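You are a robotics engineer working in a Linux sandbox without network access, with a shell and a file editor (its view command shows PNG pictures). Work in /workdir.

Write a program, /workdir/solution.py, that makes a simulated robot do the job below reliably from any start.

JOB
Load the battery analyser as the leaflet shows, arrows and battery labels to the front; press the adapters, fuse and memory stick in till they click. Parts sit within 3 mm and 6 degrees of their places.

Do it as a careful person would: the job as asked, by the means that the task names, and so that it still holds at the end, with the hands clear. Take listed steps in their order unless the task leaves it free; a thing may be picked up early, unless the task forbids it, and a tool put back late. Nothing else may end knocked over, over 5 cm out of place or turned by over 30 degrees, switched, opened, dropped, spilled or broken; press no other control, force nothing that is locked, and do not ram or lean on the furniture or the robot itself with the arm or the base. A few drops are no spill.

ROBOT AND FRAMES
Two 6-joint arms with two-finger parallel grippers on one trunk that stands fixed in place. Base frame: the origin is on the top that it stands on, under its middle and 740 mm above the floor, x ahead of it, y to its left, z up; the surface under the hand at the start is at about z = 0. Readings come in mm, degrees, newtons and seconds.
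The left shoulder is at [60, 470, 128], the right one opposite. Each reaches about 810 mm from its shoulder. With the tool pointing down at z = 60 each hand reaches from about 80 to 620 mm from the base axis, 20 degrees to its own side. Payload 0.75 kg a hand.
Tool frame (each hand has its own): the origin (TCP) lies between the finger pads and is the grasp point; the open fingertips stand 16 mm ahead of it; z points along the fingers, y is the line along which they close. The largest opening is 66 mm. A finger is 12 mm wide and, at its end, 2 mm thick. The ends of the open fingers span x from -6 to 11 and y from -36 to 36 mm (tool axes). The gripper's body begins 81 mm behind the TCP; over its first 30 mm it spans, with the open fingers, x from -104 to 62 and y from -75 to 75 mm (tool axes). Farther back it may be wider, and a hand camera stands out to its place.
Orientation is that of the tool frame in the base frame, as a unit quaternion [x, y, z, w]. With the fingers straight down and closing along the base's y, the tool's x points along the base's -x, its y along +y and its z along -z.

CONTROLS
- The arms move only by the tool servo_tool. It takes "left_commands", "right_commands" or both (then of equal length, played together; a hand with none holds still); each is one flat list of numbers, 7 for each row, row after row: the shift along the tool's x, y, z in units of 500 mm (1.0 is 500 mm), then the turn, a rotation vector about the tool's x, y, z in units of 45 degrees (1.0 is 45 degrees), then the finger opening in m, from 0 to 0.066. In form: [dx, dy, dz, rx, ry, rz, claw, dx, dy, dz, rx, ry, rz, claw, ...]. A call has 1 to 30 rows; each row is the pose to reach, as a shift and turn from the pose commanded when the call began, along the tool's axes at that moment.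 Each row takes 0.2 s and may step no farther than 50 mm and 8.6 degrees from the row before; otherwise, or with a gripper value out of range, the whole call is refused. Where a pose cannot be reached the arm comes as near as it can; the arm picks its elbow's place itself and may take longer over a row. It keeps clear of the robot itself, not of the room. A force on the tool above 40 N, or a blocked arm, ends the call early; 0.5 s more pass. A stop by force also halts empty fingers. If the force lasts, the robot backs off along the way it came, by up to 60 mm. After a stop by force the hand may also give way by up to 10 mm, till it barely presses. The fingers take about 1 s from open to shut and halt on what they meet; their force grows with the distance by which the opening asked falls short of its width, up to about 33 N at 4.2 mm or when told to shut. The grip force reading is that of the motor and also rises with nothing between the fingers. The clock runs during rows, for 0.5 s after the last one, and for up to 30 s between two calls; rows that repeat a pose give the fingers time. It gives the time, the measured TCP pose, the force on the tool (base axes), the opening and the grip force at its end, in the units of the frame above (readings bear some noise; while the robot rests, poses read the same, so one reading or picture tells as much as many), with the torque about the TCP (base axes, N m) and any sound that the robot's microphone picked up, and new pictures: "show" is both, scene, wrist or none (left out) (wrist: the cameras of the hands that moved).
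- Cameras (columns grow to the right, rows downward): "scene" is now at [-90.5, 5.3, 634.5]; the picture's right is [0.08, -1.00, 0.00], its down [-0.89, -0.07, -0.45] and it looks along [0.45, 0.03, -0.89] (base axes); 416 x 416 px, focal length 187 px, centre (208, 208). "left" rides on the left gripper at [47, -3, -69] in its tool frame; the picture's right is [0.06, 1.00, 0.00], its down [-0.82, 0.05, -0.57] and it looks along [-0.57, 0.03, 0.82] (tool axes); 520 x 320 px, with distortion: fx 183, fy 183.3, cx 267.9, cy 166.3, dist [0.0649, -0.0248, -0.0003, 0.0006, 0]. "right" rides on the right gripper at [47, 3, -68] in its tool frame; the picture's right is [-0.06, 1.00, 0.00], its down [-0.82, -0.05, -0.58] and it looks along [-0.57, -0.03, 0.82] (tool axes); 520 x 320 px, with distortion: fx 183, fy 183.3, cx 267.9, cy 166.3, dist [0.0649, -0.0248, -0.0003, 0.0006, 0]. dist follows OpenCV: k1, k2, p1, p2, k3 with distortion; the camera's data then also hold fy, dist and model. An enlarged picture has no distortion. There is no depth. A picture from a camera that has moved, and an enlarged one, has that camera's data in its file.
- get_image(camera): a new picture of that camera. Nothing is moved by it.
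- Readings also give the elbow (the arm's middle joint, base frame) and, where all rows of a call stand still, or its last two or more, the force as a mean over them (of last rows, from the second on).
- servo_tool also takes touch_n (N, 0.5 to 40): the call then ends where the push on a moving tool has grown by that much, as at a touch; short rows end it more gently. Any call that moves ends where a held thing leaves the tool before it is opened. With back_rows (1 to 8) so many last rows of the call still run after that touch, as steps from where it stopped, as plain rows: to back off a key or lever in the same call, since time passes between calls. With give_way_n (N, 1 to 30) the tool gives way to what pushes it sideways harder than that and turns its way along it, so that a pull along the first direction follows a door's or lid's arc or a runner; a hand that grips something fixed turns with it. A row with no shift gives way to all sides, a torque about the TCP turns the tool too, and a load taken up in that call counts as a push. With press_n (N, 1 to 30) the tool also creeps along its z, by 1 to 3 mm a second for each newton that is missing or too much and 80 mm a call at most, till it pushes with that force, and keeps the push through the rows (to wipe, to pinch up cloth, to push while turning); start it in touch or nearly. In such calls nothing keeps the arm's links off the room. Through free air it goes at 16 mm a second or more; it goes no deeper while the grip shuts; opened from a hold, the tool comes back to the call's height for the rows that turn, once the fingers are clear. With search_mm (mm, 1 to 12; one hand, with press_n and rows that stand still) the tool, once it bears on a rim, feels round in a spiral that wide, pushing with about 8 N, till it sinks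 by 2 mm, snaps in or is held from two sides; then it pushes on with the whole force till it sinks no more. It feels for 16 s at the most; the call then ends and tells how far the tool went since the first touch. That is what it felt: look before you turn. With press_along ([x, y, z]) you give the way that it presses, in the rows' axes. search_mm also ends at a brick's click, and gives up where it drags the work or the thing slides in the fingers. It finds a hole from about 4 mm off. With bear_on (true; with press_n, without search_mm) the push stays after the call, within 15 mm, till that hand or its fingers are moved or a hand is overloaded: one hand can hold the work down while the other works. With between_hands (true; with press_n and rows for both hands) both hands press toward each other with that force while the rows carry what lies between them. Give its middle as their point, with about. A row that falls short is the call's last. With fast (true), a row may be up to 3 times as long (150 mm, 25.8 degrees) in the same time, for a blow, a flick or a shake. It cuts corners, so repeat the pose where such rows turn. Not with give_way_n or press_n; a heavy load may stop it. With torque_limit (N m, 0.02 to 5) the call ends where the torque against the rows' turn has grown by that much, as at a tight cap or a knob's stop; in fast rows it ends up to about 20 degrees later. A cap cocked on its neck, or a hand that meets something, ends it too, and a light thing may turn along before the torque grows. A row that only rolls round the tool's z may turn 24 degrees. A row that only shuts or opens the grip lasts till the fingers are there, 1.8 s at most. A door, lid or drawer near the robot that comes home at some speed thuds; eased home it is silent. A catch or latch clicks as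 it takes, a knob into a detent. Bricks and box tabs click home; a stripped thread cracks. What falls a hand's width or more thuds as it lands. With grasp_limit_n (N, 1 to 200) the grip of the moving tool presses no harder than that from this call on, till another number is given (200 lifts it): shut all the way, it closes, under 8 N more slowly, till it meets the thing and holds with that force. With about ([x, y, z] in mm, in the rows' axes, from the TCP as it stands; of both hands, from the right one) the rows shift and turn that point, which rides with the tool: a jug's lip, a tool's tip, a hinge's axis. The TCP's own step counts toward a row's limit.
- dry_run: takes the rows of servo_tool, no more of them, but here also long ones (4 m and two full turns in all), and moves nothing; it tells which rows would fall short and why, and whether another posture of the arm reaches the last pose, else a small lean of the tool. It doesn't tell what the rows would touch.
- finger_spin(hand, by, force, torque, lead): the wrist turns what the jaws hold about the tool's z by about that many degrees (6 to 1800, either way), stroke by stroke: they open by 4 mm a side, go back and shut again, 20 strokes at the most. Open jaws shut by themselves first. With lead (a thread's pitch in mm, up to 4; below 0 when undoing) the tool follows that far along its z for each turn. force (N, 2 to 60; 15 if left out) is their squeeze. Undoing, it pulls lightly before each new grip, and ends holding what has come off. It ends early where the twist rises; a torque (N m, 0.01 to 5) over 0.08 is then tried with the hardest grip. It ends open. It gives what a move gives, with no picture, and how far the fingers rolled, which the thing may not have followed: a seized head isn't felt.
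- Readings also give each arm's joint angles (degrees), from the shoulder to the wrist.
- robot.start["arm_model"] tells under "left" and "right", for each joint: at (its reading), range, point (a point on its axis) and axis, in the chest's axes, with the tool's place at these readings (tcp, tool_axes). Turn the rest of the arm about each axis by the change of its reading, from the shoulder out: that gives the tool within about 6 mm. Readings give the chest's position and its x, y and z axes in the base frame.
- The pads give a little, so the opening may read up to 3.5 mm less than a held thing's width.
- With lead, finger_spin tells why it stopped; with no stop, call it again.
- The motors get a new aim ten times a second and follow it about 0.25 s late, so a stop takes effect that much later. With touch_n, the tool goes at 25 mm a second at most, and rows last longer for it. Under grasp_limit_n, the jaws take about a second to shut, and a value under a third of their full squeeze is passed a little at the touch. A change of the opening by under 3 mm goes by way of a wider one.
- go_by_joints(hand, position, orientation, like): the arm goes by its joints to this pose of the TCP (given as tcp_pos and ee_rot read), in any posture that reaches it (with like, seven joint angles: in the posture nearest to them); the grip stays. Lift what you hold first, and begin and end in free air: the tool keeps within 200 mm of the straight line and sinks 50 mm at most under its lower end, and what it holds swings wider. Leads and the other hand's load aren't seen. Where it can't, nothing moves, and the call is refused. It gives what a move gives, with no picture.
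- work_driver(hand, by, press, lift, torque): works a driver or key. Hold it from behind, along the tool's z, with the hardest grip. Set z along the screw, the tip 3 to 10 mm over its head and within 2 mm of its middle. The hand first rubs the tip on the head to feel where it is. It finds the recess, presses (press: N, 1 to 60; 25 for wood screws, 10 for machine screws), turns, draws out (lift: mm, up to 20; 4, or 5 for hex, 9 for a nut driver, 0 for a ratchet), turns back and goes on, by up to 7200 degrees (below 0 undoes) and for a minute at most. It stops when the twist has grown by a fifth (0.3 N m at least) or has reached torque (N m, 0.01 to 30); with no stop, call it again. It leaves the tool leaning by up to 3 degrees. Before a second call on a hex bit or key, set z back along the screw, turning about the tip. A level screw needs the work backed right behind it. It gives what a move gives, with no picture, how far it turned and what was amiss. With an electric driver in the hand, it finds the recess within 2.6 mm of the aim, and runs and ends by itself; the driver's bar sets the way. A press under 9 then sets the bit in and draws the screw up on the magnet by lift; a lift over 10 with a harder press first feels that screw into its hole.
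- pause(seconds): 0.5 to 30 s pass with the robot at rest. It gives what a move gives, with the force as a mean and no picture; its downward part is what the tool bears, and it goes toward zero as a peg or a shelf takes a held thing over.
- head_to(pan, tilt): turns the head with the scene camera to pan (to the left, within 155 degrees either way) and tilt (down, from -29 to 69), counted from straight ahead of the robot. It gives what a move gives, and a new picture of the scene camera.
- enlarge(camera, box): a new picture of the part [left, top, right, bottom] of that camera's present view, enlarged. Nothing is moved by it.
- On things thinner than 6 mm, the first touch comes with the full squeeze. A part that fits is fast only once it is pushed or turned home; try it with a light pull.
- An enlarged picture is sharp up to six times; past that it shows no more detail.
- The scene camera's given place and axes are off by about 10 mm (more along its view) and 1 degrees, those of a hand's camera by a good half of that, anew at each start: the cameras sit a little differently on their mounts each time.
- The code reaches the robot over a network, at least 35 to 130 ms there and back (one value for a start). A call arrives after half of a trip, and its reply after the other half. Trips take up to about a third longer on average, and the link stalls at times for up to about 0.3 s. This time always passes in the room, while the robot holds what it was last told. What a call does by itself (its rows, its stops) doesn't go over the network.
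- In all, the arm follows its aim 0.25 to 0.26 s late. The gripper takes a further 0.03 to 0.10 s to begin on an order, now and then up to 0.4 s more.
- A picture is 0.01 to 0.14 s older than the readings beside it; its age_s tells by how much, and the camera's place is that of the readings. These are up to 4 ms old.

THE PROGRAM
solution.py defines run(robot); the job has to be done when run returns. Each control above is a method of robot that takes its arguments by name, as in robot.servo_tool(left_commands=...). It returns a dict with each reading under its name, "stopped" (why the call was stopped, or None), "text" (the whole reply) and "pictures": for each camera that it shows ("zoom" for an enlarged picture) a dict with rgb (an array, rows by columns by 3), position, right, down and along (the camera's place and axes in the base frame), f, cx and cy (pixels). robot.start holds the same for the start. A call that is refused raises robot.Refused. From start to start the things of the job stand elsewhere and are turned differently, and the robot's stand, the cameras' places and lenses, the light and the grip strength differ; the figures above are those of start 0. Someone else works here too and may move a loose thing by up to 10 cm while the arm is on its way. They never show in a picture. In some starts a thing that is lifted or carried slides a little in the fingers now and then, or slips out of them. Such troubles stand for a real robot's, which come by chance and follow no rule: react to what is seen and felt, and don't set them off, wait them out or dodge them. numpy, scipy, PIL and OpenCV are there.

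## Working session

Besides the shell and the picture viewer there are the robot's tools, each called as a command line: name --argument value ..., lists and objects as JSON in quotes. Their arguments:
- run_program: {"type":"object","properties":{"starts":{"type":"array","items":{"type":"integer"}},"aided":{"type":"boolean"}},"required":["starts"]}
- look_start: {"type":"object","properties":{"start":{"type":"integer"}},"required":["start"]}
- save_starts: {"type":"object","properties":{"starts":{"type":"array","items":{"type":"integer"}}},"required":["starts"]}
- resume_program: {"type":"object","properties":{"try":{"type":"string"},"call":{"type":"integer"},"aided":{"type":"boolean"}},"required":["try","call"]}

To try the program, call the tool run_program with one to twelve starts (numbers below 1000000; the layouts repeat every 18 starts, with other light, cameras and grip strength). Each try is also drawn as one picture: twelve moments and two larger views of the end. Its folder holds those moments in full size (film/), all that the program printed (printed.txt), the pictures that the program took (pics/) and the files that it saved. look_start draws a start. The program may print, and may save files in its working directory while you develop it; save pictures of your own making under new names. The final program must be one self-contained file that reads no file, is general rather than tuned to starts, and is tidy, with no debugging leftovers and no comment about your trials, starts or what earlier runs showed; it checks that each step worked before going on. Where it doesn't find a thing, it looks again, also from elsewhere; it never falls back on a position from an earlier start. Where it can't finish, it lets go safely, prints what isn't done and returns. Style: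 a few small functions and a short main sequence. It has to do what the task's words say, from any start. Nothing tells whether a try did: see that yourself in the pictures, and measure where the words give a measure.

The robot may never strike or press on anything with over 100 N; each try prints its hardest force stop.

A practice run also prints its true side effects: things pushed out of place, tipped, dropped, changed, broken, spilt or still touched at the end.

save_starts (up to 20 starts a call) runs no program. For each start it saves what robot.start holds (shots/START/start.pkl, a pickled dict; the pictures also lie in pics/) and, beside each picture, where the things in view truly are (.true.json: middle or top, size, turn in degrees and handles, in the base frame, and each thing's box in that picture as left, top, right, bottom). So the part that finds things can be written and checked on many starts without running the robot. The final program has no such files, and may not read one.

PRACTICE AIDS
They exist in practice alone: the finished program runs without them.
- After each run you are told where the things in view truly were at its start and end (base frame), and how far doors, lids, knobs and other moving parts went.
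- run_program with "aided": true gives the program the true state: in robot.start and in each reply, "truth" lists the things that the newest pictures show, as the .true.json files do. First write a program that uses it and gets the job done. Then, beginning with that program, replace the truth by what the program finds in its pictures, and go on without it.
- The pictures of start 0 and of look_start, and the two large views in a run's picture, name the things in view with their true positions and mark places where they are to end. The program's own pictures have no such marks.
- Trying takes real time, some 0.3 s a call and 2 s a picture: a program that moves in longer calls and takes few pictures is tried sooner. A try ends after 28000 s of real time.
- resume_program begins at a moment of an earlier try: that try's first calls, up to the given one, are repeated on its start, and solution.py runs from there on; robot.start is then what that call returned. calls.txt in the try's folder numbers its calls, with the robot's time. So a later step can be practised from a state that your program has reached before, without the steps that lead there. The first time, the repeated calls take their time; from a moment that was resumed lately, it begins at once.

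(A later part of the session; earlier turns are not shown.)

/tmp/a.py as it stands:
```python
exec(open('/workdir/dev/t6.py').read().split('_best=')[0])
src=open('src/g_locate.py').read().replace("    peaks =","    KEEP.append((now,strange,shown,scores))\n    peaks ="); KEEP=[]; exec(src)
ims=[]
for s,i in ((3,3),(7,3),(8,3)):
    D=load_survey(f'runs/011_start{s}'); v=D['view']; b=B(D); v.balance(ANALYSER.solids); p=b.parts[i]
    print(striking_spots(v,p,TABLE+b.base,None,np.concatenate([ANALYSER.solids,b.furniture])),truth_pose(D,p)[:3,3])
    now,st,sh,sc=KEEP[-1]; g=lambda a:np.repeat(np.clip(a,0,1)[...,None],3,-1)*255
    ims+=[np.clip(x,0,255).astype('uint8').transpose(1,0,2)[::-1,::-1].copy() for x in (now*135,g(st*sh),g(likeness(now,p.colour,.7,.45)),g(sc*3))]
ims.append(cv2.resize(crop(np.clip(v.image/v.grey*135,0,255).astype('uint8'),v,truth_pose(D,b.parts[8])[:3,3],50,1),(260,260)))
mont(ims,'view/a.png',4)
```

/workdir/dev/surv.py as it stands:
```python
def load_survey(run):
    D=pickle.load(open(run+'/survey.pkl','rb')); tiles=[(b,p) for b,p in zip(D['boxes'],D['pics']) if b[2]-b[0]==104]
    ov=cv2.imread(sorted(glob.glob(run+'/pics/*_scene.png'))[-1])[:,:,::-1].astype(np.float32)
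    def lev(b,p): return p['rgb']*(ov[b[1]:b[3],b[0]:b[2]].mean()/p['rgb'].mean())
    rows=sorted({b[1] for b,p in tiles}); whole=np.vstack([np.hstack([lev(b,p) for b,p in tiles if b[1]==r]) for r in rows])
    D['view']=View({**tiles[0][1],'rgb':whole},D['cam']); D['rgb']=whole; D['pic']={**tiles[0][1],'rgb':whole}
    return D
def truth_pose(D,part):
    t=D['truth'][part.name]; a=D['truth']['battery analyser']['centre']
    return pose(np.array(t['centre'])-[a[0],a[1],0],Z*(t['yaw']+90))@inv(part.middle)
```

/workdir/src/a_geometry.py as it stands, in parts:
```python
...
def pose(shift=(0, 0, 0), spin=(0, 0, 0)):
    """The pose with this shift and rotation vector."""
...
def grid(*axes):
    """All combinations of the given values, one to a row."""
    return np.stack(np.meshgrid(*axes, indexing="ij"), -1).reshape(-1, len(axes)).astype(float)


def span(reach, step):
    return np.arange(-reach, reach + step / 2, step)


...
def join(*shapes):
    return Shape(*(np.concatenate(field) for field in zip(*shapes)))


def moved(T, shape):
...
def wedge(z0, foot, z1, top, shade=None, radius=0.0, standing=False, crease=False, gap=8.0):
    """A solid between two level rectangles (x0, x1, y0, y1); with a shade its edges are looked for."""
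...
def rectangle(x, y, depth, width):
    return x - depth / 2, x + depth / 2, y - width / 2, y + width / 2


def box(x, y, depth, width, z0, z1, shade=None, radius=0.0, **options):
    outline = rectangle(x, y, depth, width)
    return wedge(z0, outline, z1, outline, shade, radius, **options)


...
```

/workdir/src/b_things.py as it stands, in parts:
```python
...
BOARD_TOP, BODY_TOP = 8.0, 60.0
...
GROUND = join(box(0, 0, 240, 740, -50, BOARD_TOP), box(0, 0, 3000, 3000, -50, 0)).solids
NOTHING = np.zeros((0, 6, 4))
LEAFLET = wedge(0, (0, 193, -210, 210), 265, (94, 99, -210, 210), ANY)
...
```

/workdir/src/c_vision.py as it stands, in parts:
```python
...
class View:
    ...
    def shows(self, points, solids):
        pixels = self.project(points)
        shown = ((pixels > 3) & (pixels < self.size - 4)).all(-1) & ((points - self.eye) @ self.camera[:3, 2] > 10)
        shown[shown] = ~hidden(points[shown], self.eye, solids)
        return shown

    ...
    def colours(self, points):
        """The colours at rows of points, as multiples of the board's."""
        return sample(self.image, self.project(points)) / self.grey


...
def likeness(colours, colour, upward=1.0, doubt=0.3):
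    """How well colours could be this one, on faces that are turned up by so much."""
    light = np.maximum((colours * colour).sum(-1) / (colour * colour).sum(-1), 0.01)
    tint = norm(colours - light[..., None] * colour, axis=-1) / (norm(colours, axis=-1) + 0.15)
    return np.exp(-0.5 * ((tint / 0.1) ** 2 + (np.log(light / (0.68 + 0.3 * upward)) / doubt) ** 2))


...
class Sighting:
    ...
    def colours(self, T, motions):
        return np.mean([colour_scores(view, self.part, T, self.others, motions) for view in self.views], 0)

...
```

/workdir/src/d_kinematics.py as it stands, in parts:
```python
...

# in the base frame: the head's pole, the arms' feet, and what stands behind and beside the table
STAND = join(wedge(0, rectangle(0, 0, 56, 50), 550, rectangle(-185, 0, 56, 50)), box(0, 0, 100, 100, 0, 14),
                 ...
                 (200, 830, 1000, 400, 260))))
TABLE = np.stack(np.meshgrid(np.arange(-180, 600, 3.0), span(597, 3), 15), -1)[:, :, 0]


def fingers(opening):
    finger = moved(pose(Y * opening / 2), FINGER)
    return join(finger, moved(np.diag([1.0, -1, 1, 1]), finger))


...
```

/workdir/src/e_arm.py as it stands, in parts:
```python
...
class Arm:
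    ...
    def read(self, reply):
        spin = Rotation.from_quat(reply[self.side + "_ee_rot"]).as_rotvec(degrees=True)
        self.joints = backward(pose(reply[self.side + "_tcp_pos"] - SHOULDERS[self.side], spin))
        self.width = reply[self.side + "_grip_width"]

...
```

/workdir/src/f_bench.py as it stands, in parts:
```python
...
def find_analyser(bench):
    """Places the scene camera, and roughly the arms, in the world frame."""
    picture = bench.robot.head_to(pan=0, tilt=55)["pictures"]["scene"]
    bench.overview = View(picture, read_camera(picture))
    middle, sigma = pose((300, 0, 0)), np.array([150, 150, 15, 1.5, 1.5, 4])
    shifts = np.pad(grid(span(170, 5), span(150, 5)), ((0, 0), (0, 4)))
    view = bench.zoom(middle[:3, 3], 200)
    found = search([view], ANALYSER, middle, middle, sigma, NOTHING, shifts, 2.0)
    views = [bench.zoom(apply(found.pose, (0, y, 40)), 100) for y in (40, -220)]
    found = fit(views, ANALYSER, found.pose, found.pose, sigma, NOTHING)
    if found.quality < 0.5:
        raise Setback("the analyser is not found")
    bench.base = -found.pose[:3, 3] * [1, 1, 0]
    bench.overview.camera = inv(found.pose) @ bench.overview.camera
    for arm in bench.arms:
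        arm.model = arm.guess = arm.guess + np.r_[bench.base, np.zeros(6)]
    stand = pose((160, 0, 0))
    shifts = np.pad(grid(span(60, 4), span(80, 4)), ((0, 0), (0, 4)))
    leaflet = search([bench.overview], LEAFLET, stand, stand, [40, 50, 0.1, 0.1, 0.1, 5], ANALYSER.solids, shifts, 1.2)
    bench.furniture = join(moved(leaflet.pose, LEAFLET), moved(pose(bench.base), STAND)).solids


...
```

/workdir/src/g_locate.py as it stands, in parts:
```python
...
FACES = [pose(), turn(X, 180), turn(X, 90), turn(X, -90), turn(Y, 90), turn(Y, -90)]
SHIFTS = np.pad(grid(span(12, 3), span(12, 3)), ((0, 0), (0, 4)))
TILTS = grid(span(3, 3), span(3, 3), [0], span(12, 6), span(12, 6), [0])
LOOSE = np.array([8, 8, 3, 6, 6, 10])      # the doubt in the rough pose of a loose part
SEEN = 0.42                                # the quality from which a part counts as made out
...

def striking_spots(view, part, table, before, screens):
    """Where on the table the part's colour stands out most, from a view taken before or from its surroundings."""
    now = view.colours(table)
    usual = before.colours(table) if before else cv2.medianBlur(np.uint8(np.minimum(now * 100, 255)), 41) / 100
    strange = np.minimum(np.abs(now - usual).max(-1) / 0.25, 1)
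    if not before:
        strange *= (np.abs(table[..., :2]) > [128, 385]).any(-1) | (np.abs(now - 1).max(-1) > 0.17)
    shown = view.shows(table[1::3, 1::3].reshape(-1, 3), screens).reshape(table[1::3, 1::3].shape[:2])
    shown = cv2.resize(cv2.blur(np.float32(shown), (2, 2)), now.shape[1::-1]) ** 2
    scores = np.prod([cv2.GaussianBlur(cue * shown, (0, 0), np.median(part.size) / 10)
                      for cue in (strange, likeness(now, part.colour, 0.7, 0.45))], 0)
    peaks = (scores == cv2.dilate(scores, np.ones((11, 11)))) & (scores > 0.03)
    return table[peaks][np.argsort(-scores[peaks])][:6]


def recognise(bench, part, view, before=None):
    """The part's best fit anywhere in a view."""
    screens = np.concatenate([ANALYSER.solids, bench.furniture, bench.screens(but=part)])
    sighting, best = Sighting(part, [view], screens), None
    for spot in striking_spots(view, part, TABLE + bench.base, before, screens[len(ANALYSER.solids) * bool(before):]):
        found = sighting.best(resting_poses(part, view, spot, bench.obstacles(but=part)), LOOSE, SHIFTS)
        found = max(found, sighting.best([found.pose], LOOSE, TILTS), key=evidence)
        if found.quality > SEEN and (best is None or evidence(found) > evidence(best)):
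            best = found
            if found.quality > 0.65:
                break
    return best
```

View /workdir/view/a.png

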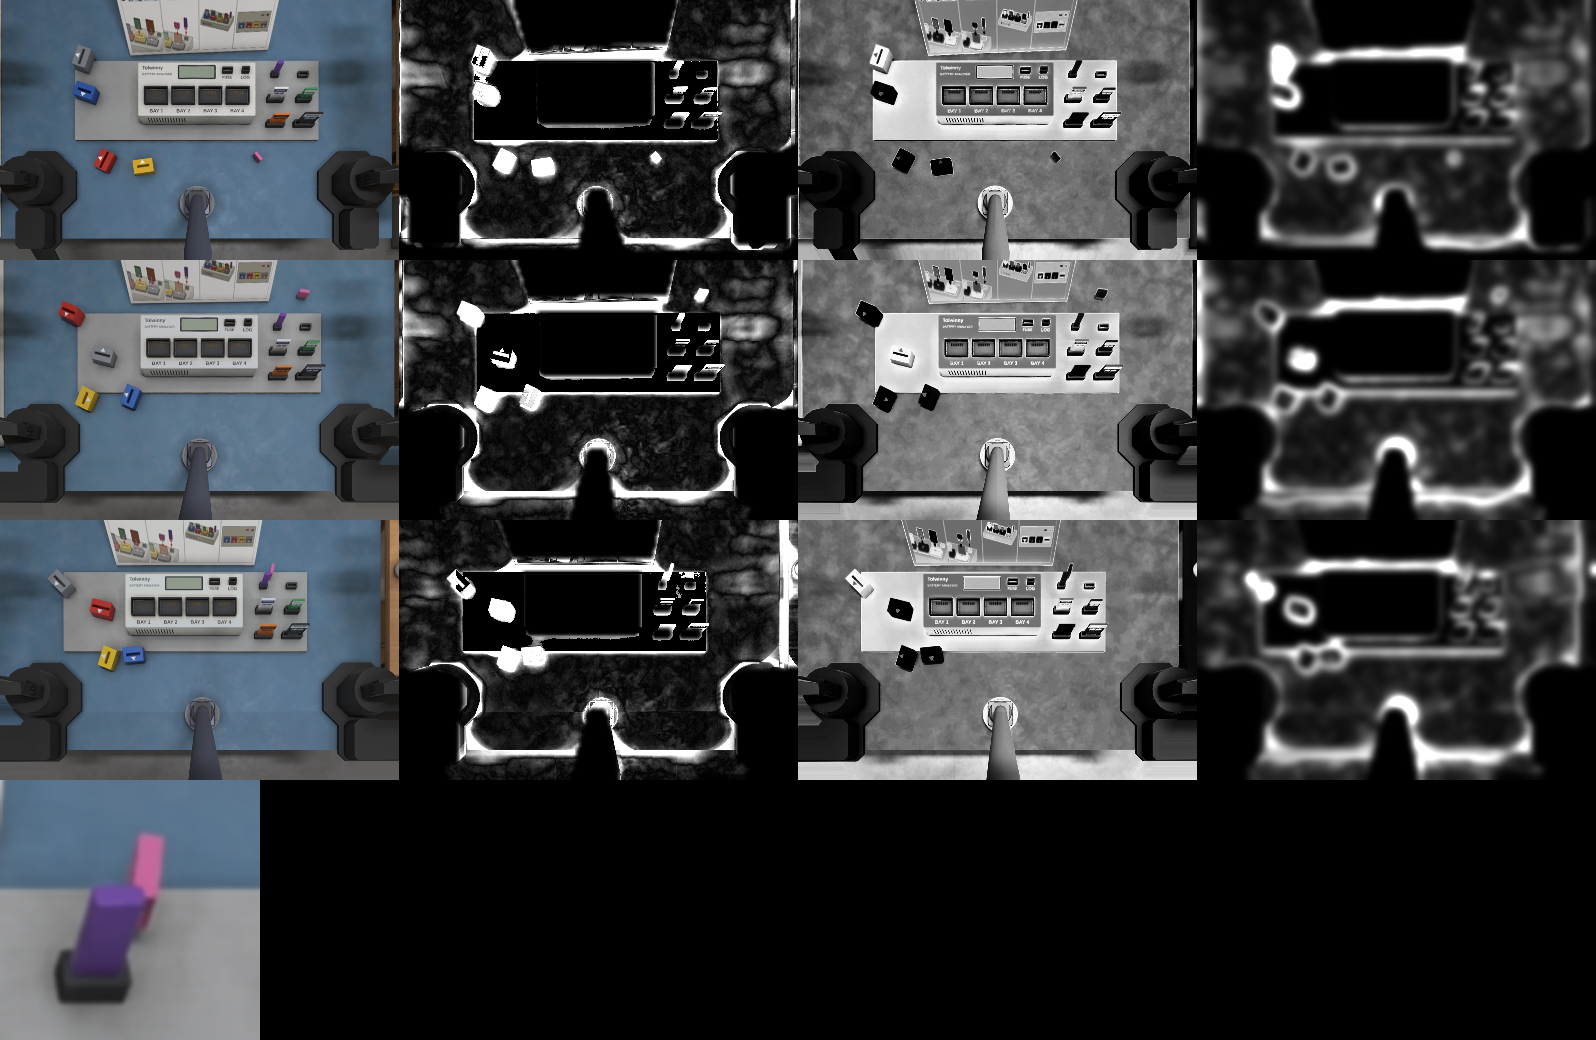

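```bash
cd /workdir && python3 - <<'EOF'
p='src/g_locate.py'; s=open(p).read()
a=s.index('    now = view'); b=s.index('    peaks =')
s=s[:a]+'''    now, coarse = view.colours(table), table[1::3, 1::3]
    shown = np.float32(view.shows(coarse.reshape(-1, 3), screens)).reshape(coarse.shape[:2])
    shown = cv2.resize(cv2.erode(shown, np.ones((2, 2))), now.shape[1::-1])
    if before:
        change = np.abs(now - before.colours(table)).max(-1)
    else:
        change = np.abs(now - np.median(now[shown >= shown.max()], axis=0)).max(-1)
        on_board = (np.abs(table[..., :2]) < [128, 378]).all(-1)
        change = np.where(on_board, np.minimum(change, np.abs(now - 1).max(-1)), change)
    cues = np.clip(change / 0.2 - 0.5, 0, 1), likeness(now, part.colour, 0.7, 0.45) ** 2
    scores = np.prod([cv2.GaussianBlur(cue * shown, (0, 0), np.median(part.size) / 9) for cue in cues], 0)
'''+s[b:]
s=s.replace("scores > 0.03","scores > 0.015")
s=s.replace("SHIFTS = np.pad(grid(span(12, 3), span(12, 3)), ((0, 0), (0, 4)))","SHIFTS = np.pad(grid(span(0.5, 0.1), span(0.5, 0.1)), ((0, 0), (0, 4)))      # in parts of a part's size")
s=s.replace("LOOSE, SHIFTS)","LOOSE, SHIFTS * np.median(part.size))").replace("LOOSE = np.array([8, 8, 3,","LOOSE = np.array([20, 20, 3,")
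open(p,'w').write(s)
p='src/d_kinematics.py'; s=open(p).read()
s=s.replace("np.arange(-180, 600, 3.0), span(597, 3), 15)","np.arange(-165, 600, 3.0), span(588, 3), BOARD_TOP)")
open(p,'w').write(s)
EOF
python3 dev/t6.py runs/011_start{0,1,2,3,4,5,6,7,8}
```

```text
_start0 grey adapter e [-2. -2.  4.] tilt 1/0 yaw -1 [[0.82, 45.0, 0.76, 0.27]] 3.1s 
_start0 blade fuse e [ 0.  1. -1.] tilt 91/90 yaw -1 [[0.64, 9.0, 0.72, 0.0]] 2.3s 
_start1 grey adapter e [-0. -0.  1.] tilt 12/13 yaw -1 [[0.89, 38.0, 0.92, 0.43]] 3.5s 
_start1 blade fuse e [-1.  0.  0.] tilt 2/0 yaw -1 [[0.68, 10.0, 0.57, 0.0]] 2.6s 
runs/011_start2 grey adapter NONE
_start2 blade fuse e [-0. -0.  0.] tilt 2/0 yaw -179 [[0.66, 12.0, 0.68, 0.0]] 3.6s 
_start3 grey adapter e [-1. -1.  1.] tilt 1/0 yaw -0 [[0.23, -2.0, 0.61, 0.4], [0.84, 42.0, 0.8, 0.57]] 9.1s 
_start3 blade fuse e [-0.  0. -0.] tilt 1/0 yaw 2 [[0.69, 11.0, 0.54, 0.0]] 3.4s 
_start4 grey adapter e [-1.  2. -6.] tilt 7/13 yaw -0 [[0.74, 38.0, 0.83, 0.5]] 4.6s 
_start4 blade fuse e [-0.  1. -0.] tilt 91/90 yaw -178 [[0.79, 14.0, 0.74, 0.01]] 3.4s 
runs/011_start5 grey adapter NONE
_start5 blade fuse e [0. 1. 0.] tilt 2/0 yaw 1 [[0.78, 10.0, 0.69, 0.0]] 3.3s 
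_start6 grey adapter e [-2. -1.  1.] tilt 3/0 yaw 2 [[0.19, -5.0, 0.25, 0.56], [0.17, -6.0, 0.25, 0.55], [0.18, -6.0, 0.17, 0.56], [0.29, -1.0, 0.61, 0.52], [0.79, 34.0, 0.74, 0.28]] 20.0s 
_start6 blade fuse e [-0.  1. -0.] tilt 0/0 yaw 1 [[0.67, 7.0, 0.73, 0.0]] 3.2s 
runs/011_start7 grey adapter NONE
_start7 blade fuse e [-0.  1.  0.] tilt 1/0 yaw 178 [[0.74, 13.0, 0.64, 0.0]] 3.5s 
runs/011_start8 grey adapter NONE
_start8 blade fuse e [ 7. -3. -8.] tilt 1/0 yaw 178 [[0.7, 6.0, 0.81, 0.02]] 4.2s BAD
```

```bash
cd /workdir && sed -i 's/KEEP.append((now,strange,shown,scores))/KEEP.append((now,cues[0],shown,scores))/; s/((3,3),(7,3),(8,3))/((2,3),(5,3),(7,3))/; s/g(likeness(now,p.colour,.7,.45))/g(likeness(now,p.colour,.7,.45)**2)/; s/g(sc\*3)/g(sc*1.5)/; /^ims.append(cv2.resize(crop/d' /tmp/a.py && python3 /tmp/a.py
```

```text
[[-530.97  191.06    8.  ]
 [-506.97   83.06    8.  ]
 [-530.97  356.06    8.  ]
 [-494.97 -270.94    8.  ]
 [-491.97 -378.94    8.  ]
 [-470.97 -420.94    8.  ]] [-147.  167.    4.]
[[-491.86  288.58    8.  ]
 [-491.86 -371.42    8.  ]
 [-473.86  144.58    8.  ]
 [-461.86 -215.42    8.  ]
 [ -26.86  411.58    8.  ]
 [-491.86  -89.42    8.  ]] [-28. 411.   0.]
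[[-489.51 -387.66    8.  ]
 [-468.51 -222.66    8.  ]
 [-462.51  119.34    8.  ]
 [-462.51  224.34    8.  ]
 [-489.51  -93.66    8.  ]
 [-489.51  338.34    8.  ]] [-21. 282.   8.]
```

View /workdir/view/a.png

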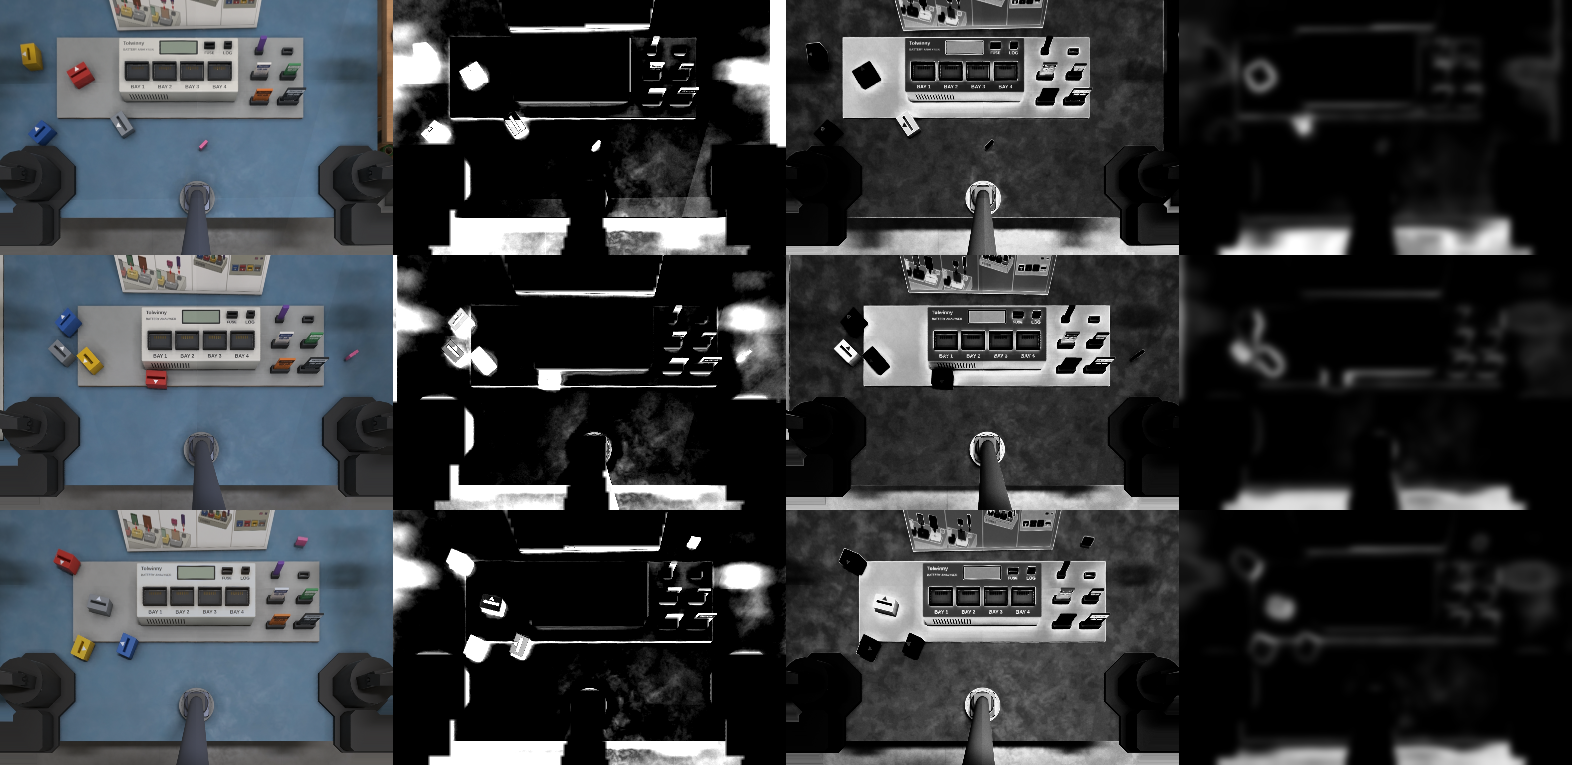

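```bash
cd /workdir && python3 - <<'EOF'
p='src/d_kinematics.py'; s=open(p).read()
a=s.index('# in the base frame: the head'); b=s.index('def fingers(')
s=s[:a].rstrip('\n')+'''
# the head's pole and the arms' feet, in the base frame
STAND = join(wedge(0, rectangle(0, 0, 56, 50), 550, rectangle(-185, 0, 56, 50)), box(0, 0, 100, 100, 0, 14),
             *(box(x, y, depth, width, 0, height) for y in (470, -470) for x, depth, width, height in (
                 (60, 190, 190, 10), (60, 120, 120, 85), (60, 70, 70, 170), (-70, 135, 105, 65))))


'''+s[b:]
open(p,'w').write(s)
p='src/b_things.py'; s=open(p).read()
s=s.replace("NOTHING = ","""WALLS = join(box(490, 0, 200, 2000, 0, 900), box(0, 830, 1000, 400, 0, 260), box(0, -830, 1000, 400, 0, 260))
TABLE = np.stack(np.meshgrid(np.arange(-405, 378, 3.0), span(588, 3), BOARD_TOP), -1)[:, :, 0]
NOTHING = """)
open(p,'w').write(s)
p='src/f_bench.py'; s=open(p).read()
s=s.replace("moved(pose(bench.base), STAND))","moved(pose(bench.base), STAND), WALLS)")
open(p,'w').write(s)
p='src/g_locate.py'; s=open(p).read()
s=s.replace("view, part, TABLE + bench.base,","view, part,").replace("view, part, table, before","view, part, before").replace("table[","TABLE[").replace("colours(table)","colours(TABLE)")
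open(p,'w').write(s)
EOF
python3 dev/t6.py runs/011_start{0,1,2,3,4,5,6,7,8}
```

```text
_start0 grey adapter e [-2. -2.  4.] tilt 1/0 yaw -1 [[0.83, 45.0, 0.76, 0.27]] 3.7s 
_start0 blade fuse e [ 0.  1. -1.] tilt 91/90 yaw 179 [[0.64, 9.0, 0.72, 0.0]] 2.6s 
_start1 grey adapter e [-0. -0.  1.] tilt 12/13 yaw -1 [[0.89, 38.0, 0.92, 0.43]] 3.6s 
_start1 blade fuse e [-0.  0. -0.] tilt 1/0 yaw -1 [[0.68, 10.0, 0.57, 0.0]] 3.0s 
_start2 grey adapter e [ 1.  2. -4.] tilt 6/8 yaw 0 [[0.76, 48.0, 0.8, 0.44]] 3.9s 
_start2 blade fuse e [-0. -0.  0.] tilt 2/0 yaw -179 [[0.66, 12.0, 0.68, 0.0]] 3.1s 
_start3 grey adapter e [ 4.  3. -5.] tilt 2/0 yaw -1 [[0.83, 41.0, 0.81, 0.57]] 5.3s 
_start3 blade fuse e [-0.  0. -0.] tilt 1/0 yaw -178 [[0.69, 11.0, 0.54, 0.0]] 2.8s 
_start4 grey adapter e [-1.  2. -6.] tilt 7/13 yaw -0 [[0.74, 38.0, 0.83, 0.5]] 3.8s 
_start4 blade fuse e [-1.  1. -1.] tilt 89/90 yaw -1 [[0.71, 12.0, 0.74, 0.01]] 2.9s 
_start5 grey adapter e [-2. -2.  2.] tilt 1/0 yaw 0 [[0.94, 57.0, 0.83, 0.2]] 3.8s 
_start5 blade fuse e [0. 1. 0.] tilt 2/0 yaw 1 [[0.78, 10.0, 0.69, 0.0]] 3.1s 
_start6 yellow adapter e [ 5.  4. -7.] tilt 2/0 yaw 1 [[0.89, 40.0, 0.74, 0.0]] 5.2s BAD
_start6 grey adapter e [-2. -1.  1.] tilt 3/0 yaw 2 [[0.79, 34.0, 0.74, 0.28]] 3.7s 
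_start6 blade fuse e [-0.  1. -0.] tilt 1/0 yaw -179 [[0.67, 8.0, 0.74, 0.0]] 2.7s 
_start7 grey adapter e [-2. -1.  2.] tilt 1/0 yaw 0 [[0.71, 43.0, 0.87, 0.87]] 3.4s 
_start7 blade fuse e [-0.  1.  0.] tilt 1/0 yaw -2 [[0.74, 13.0, 0.64, 0.0]] 2.9s 
_start8 grey adapter e [-1. -1.  2.] tilt 1/0 yaw 0 [[0.92, 52.0, 0.94, 0.56]] 3.6s 
_start8 blade fuse e [17. -6. -8.] tilt 90/0 yaw -89 [[0.57, 5.0, 0.66, 0.02]] 2.1s BAD
```

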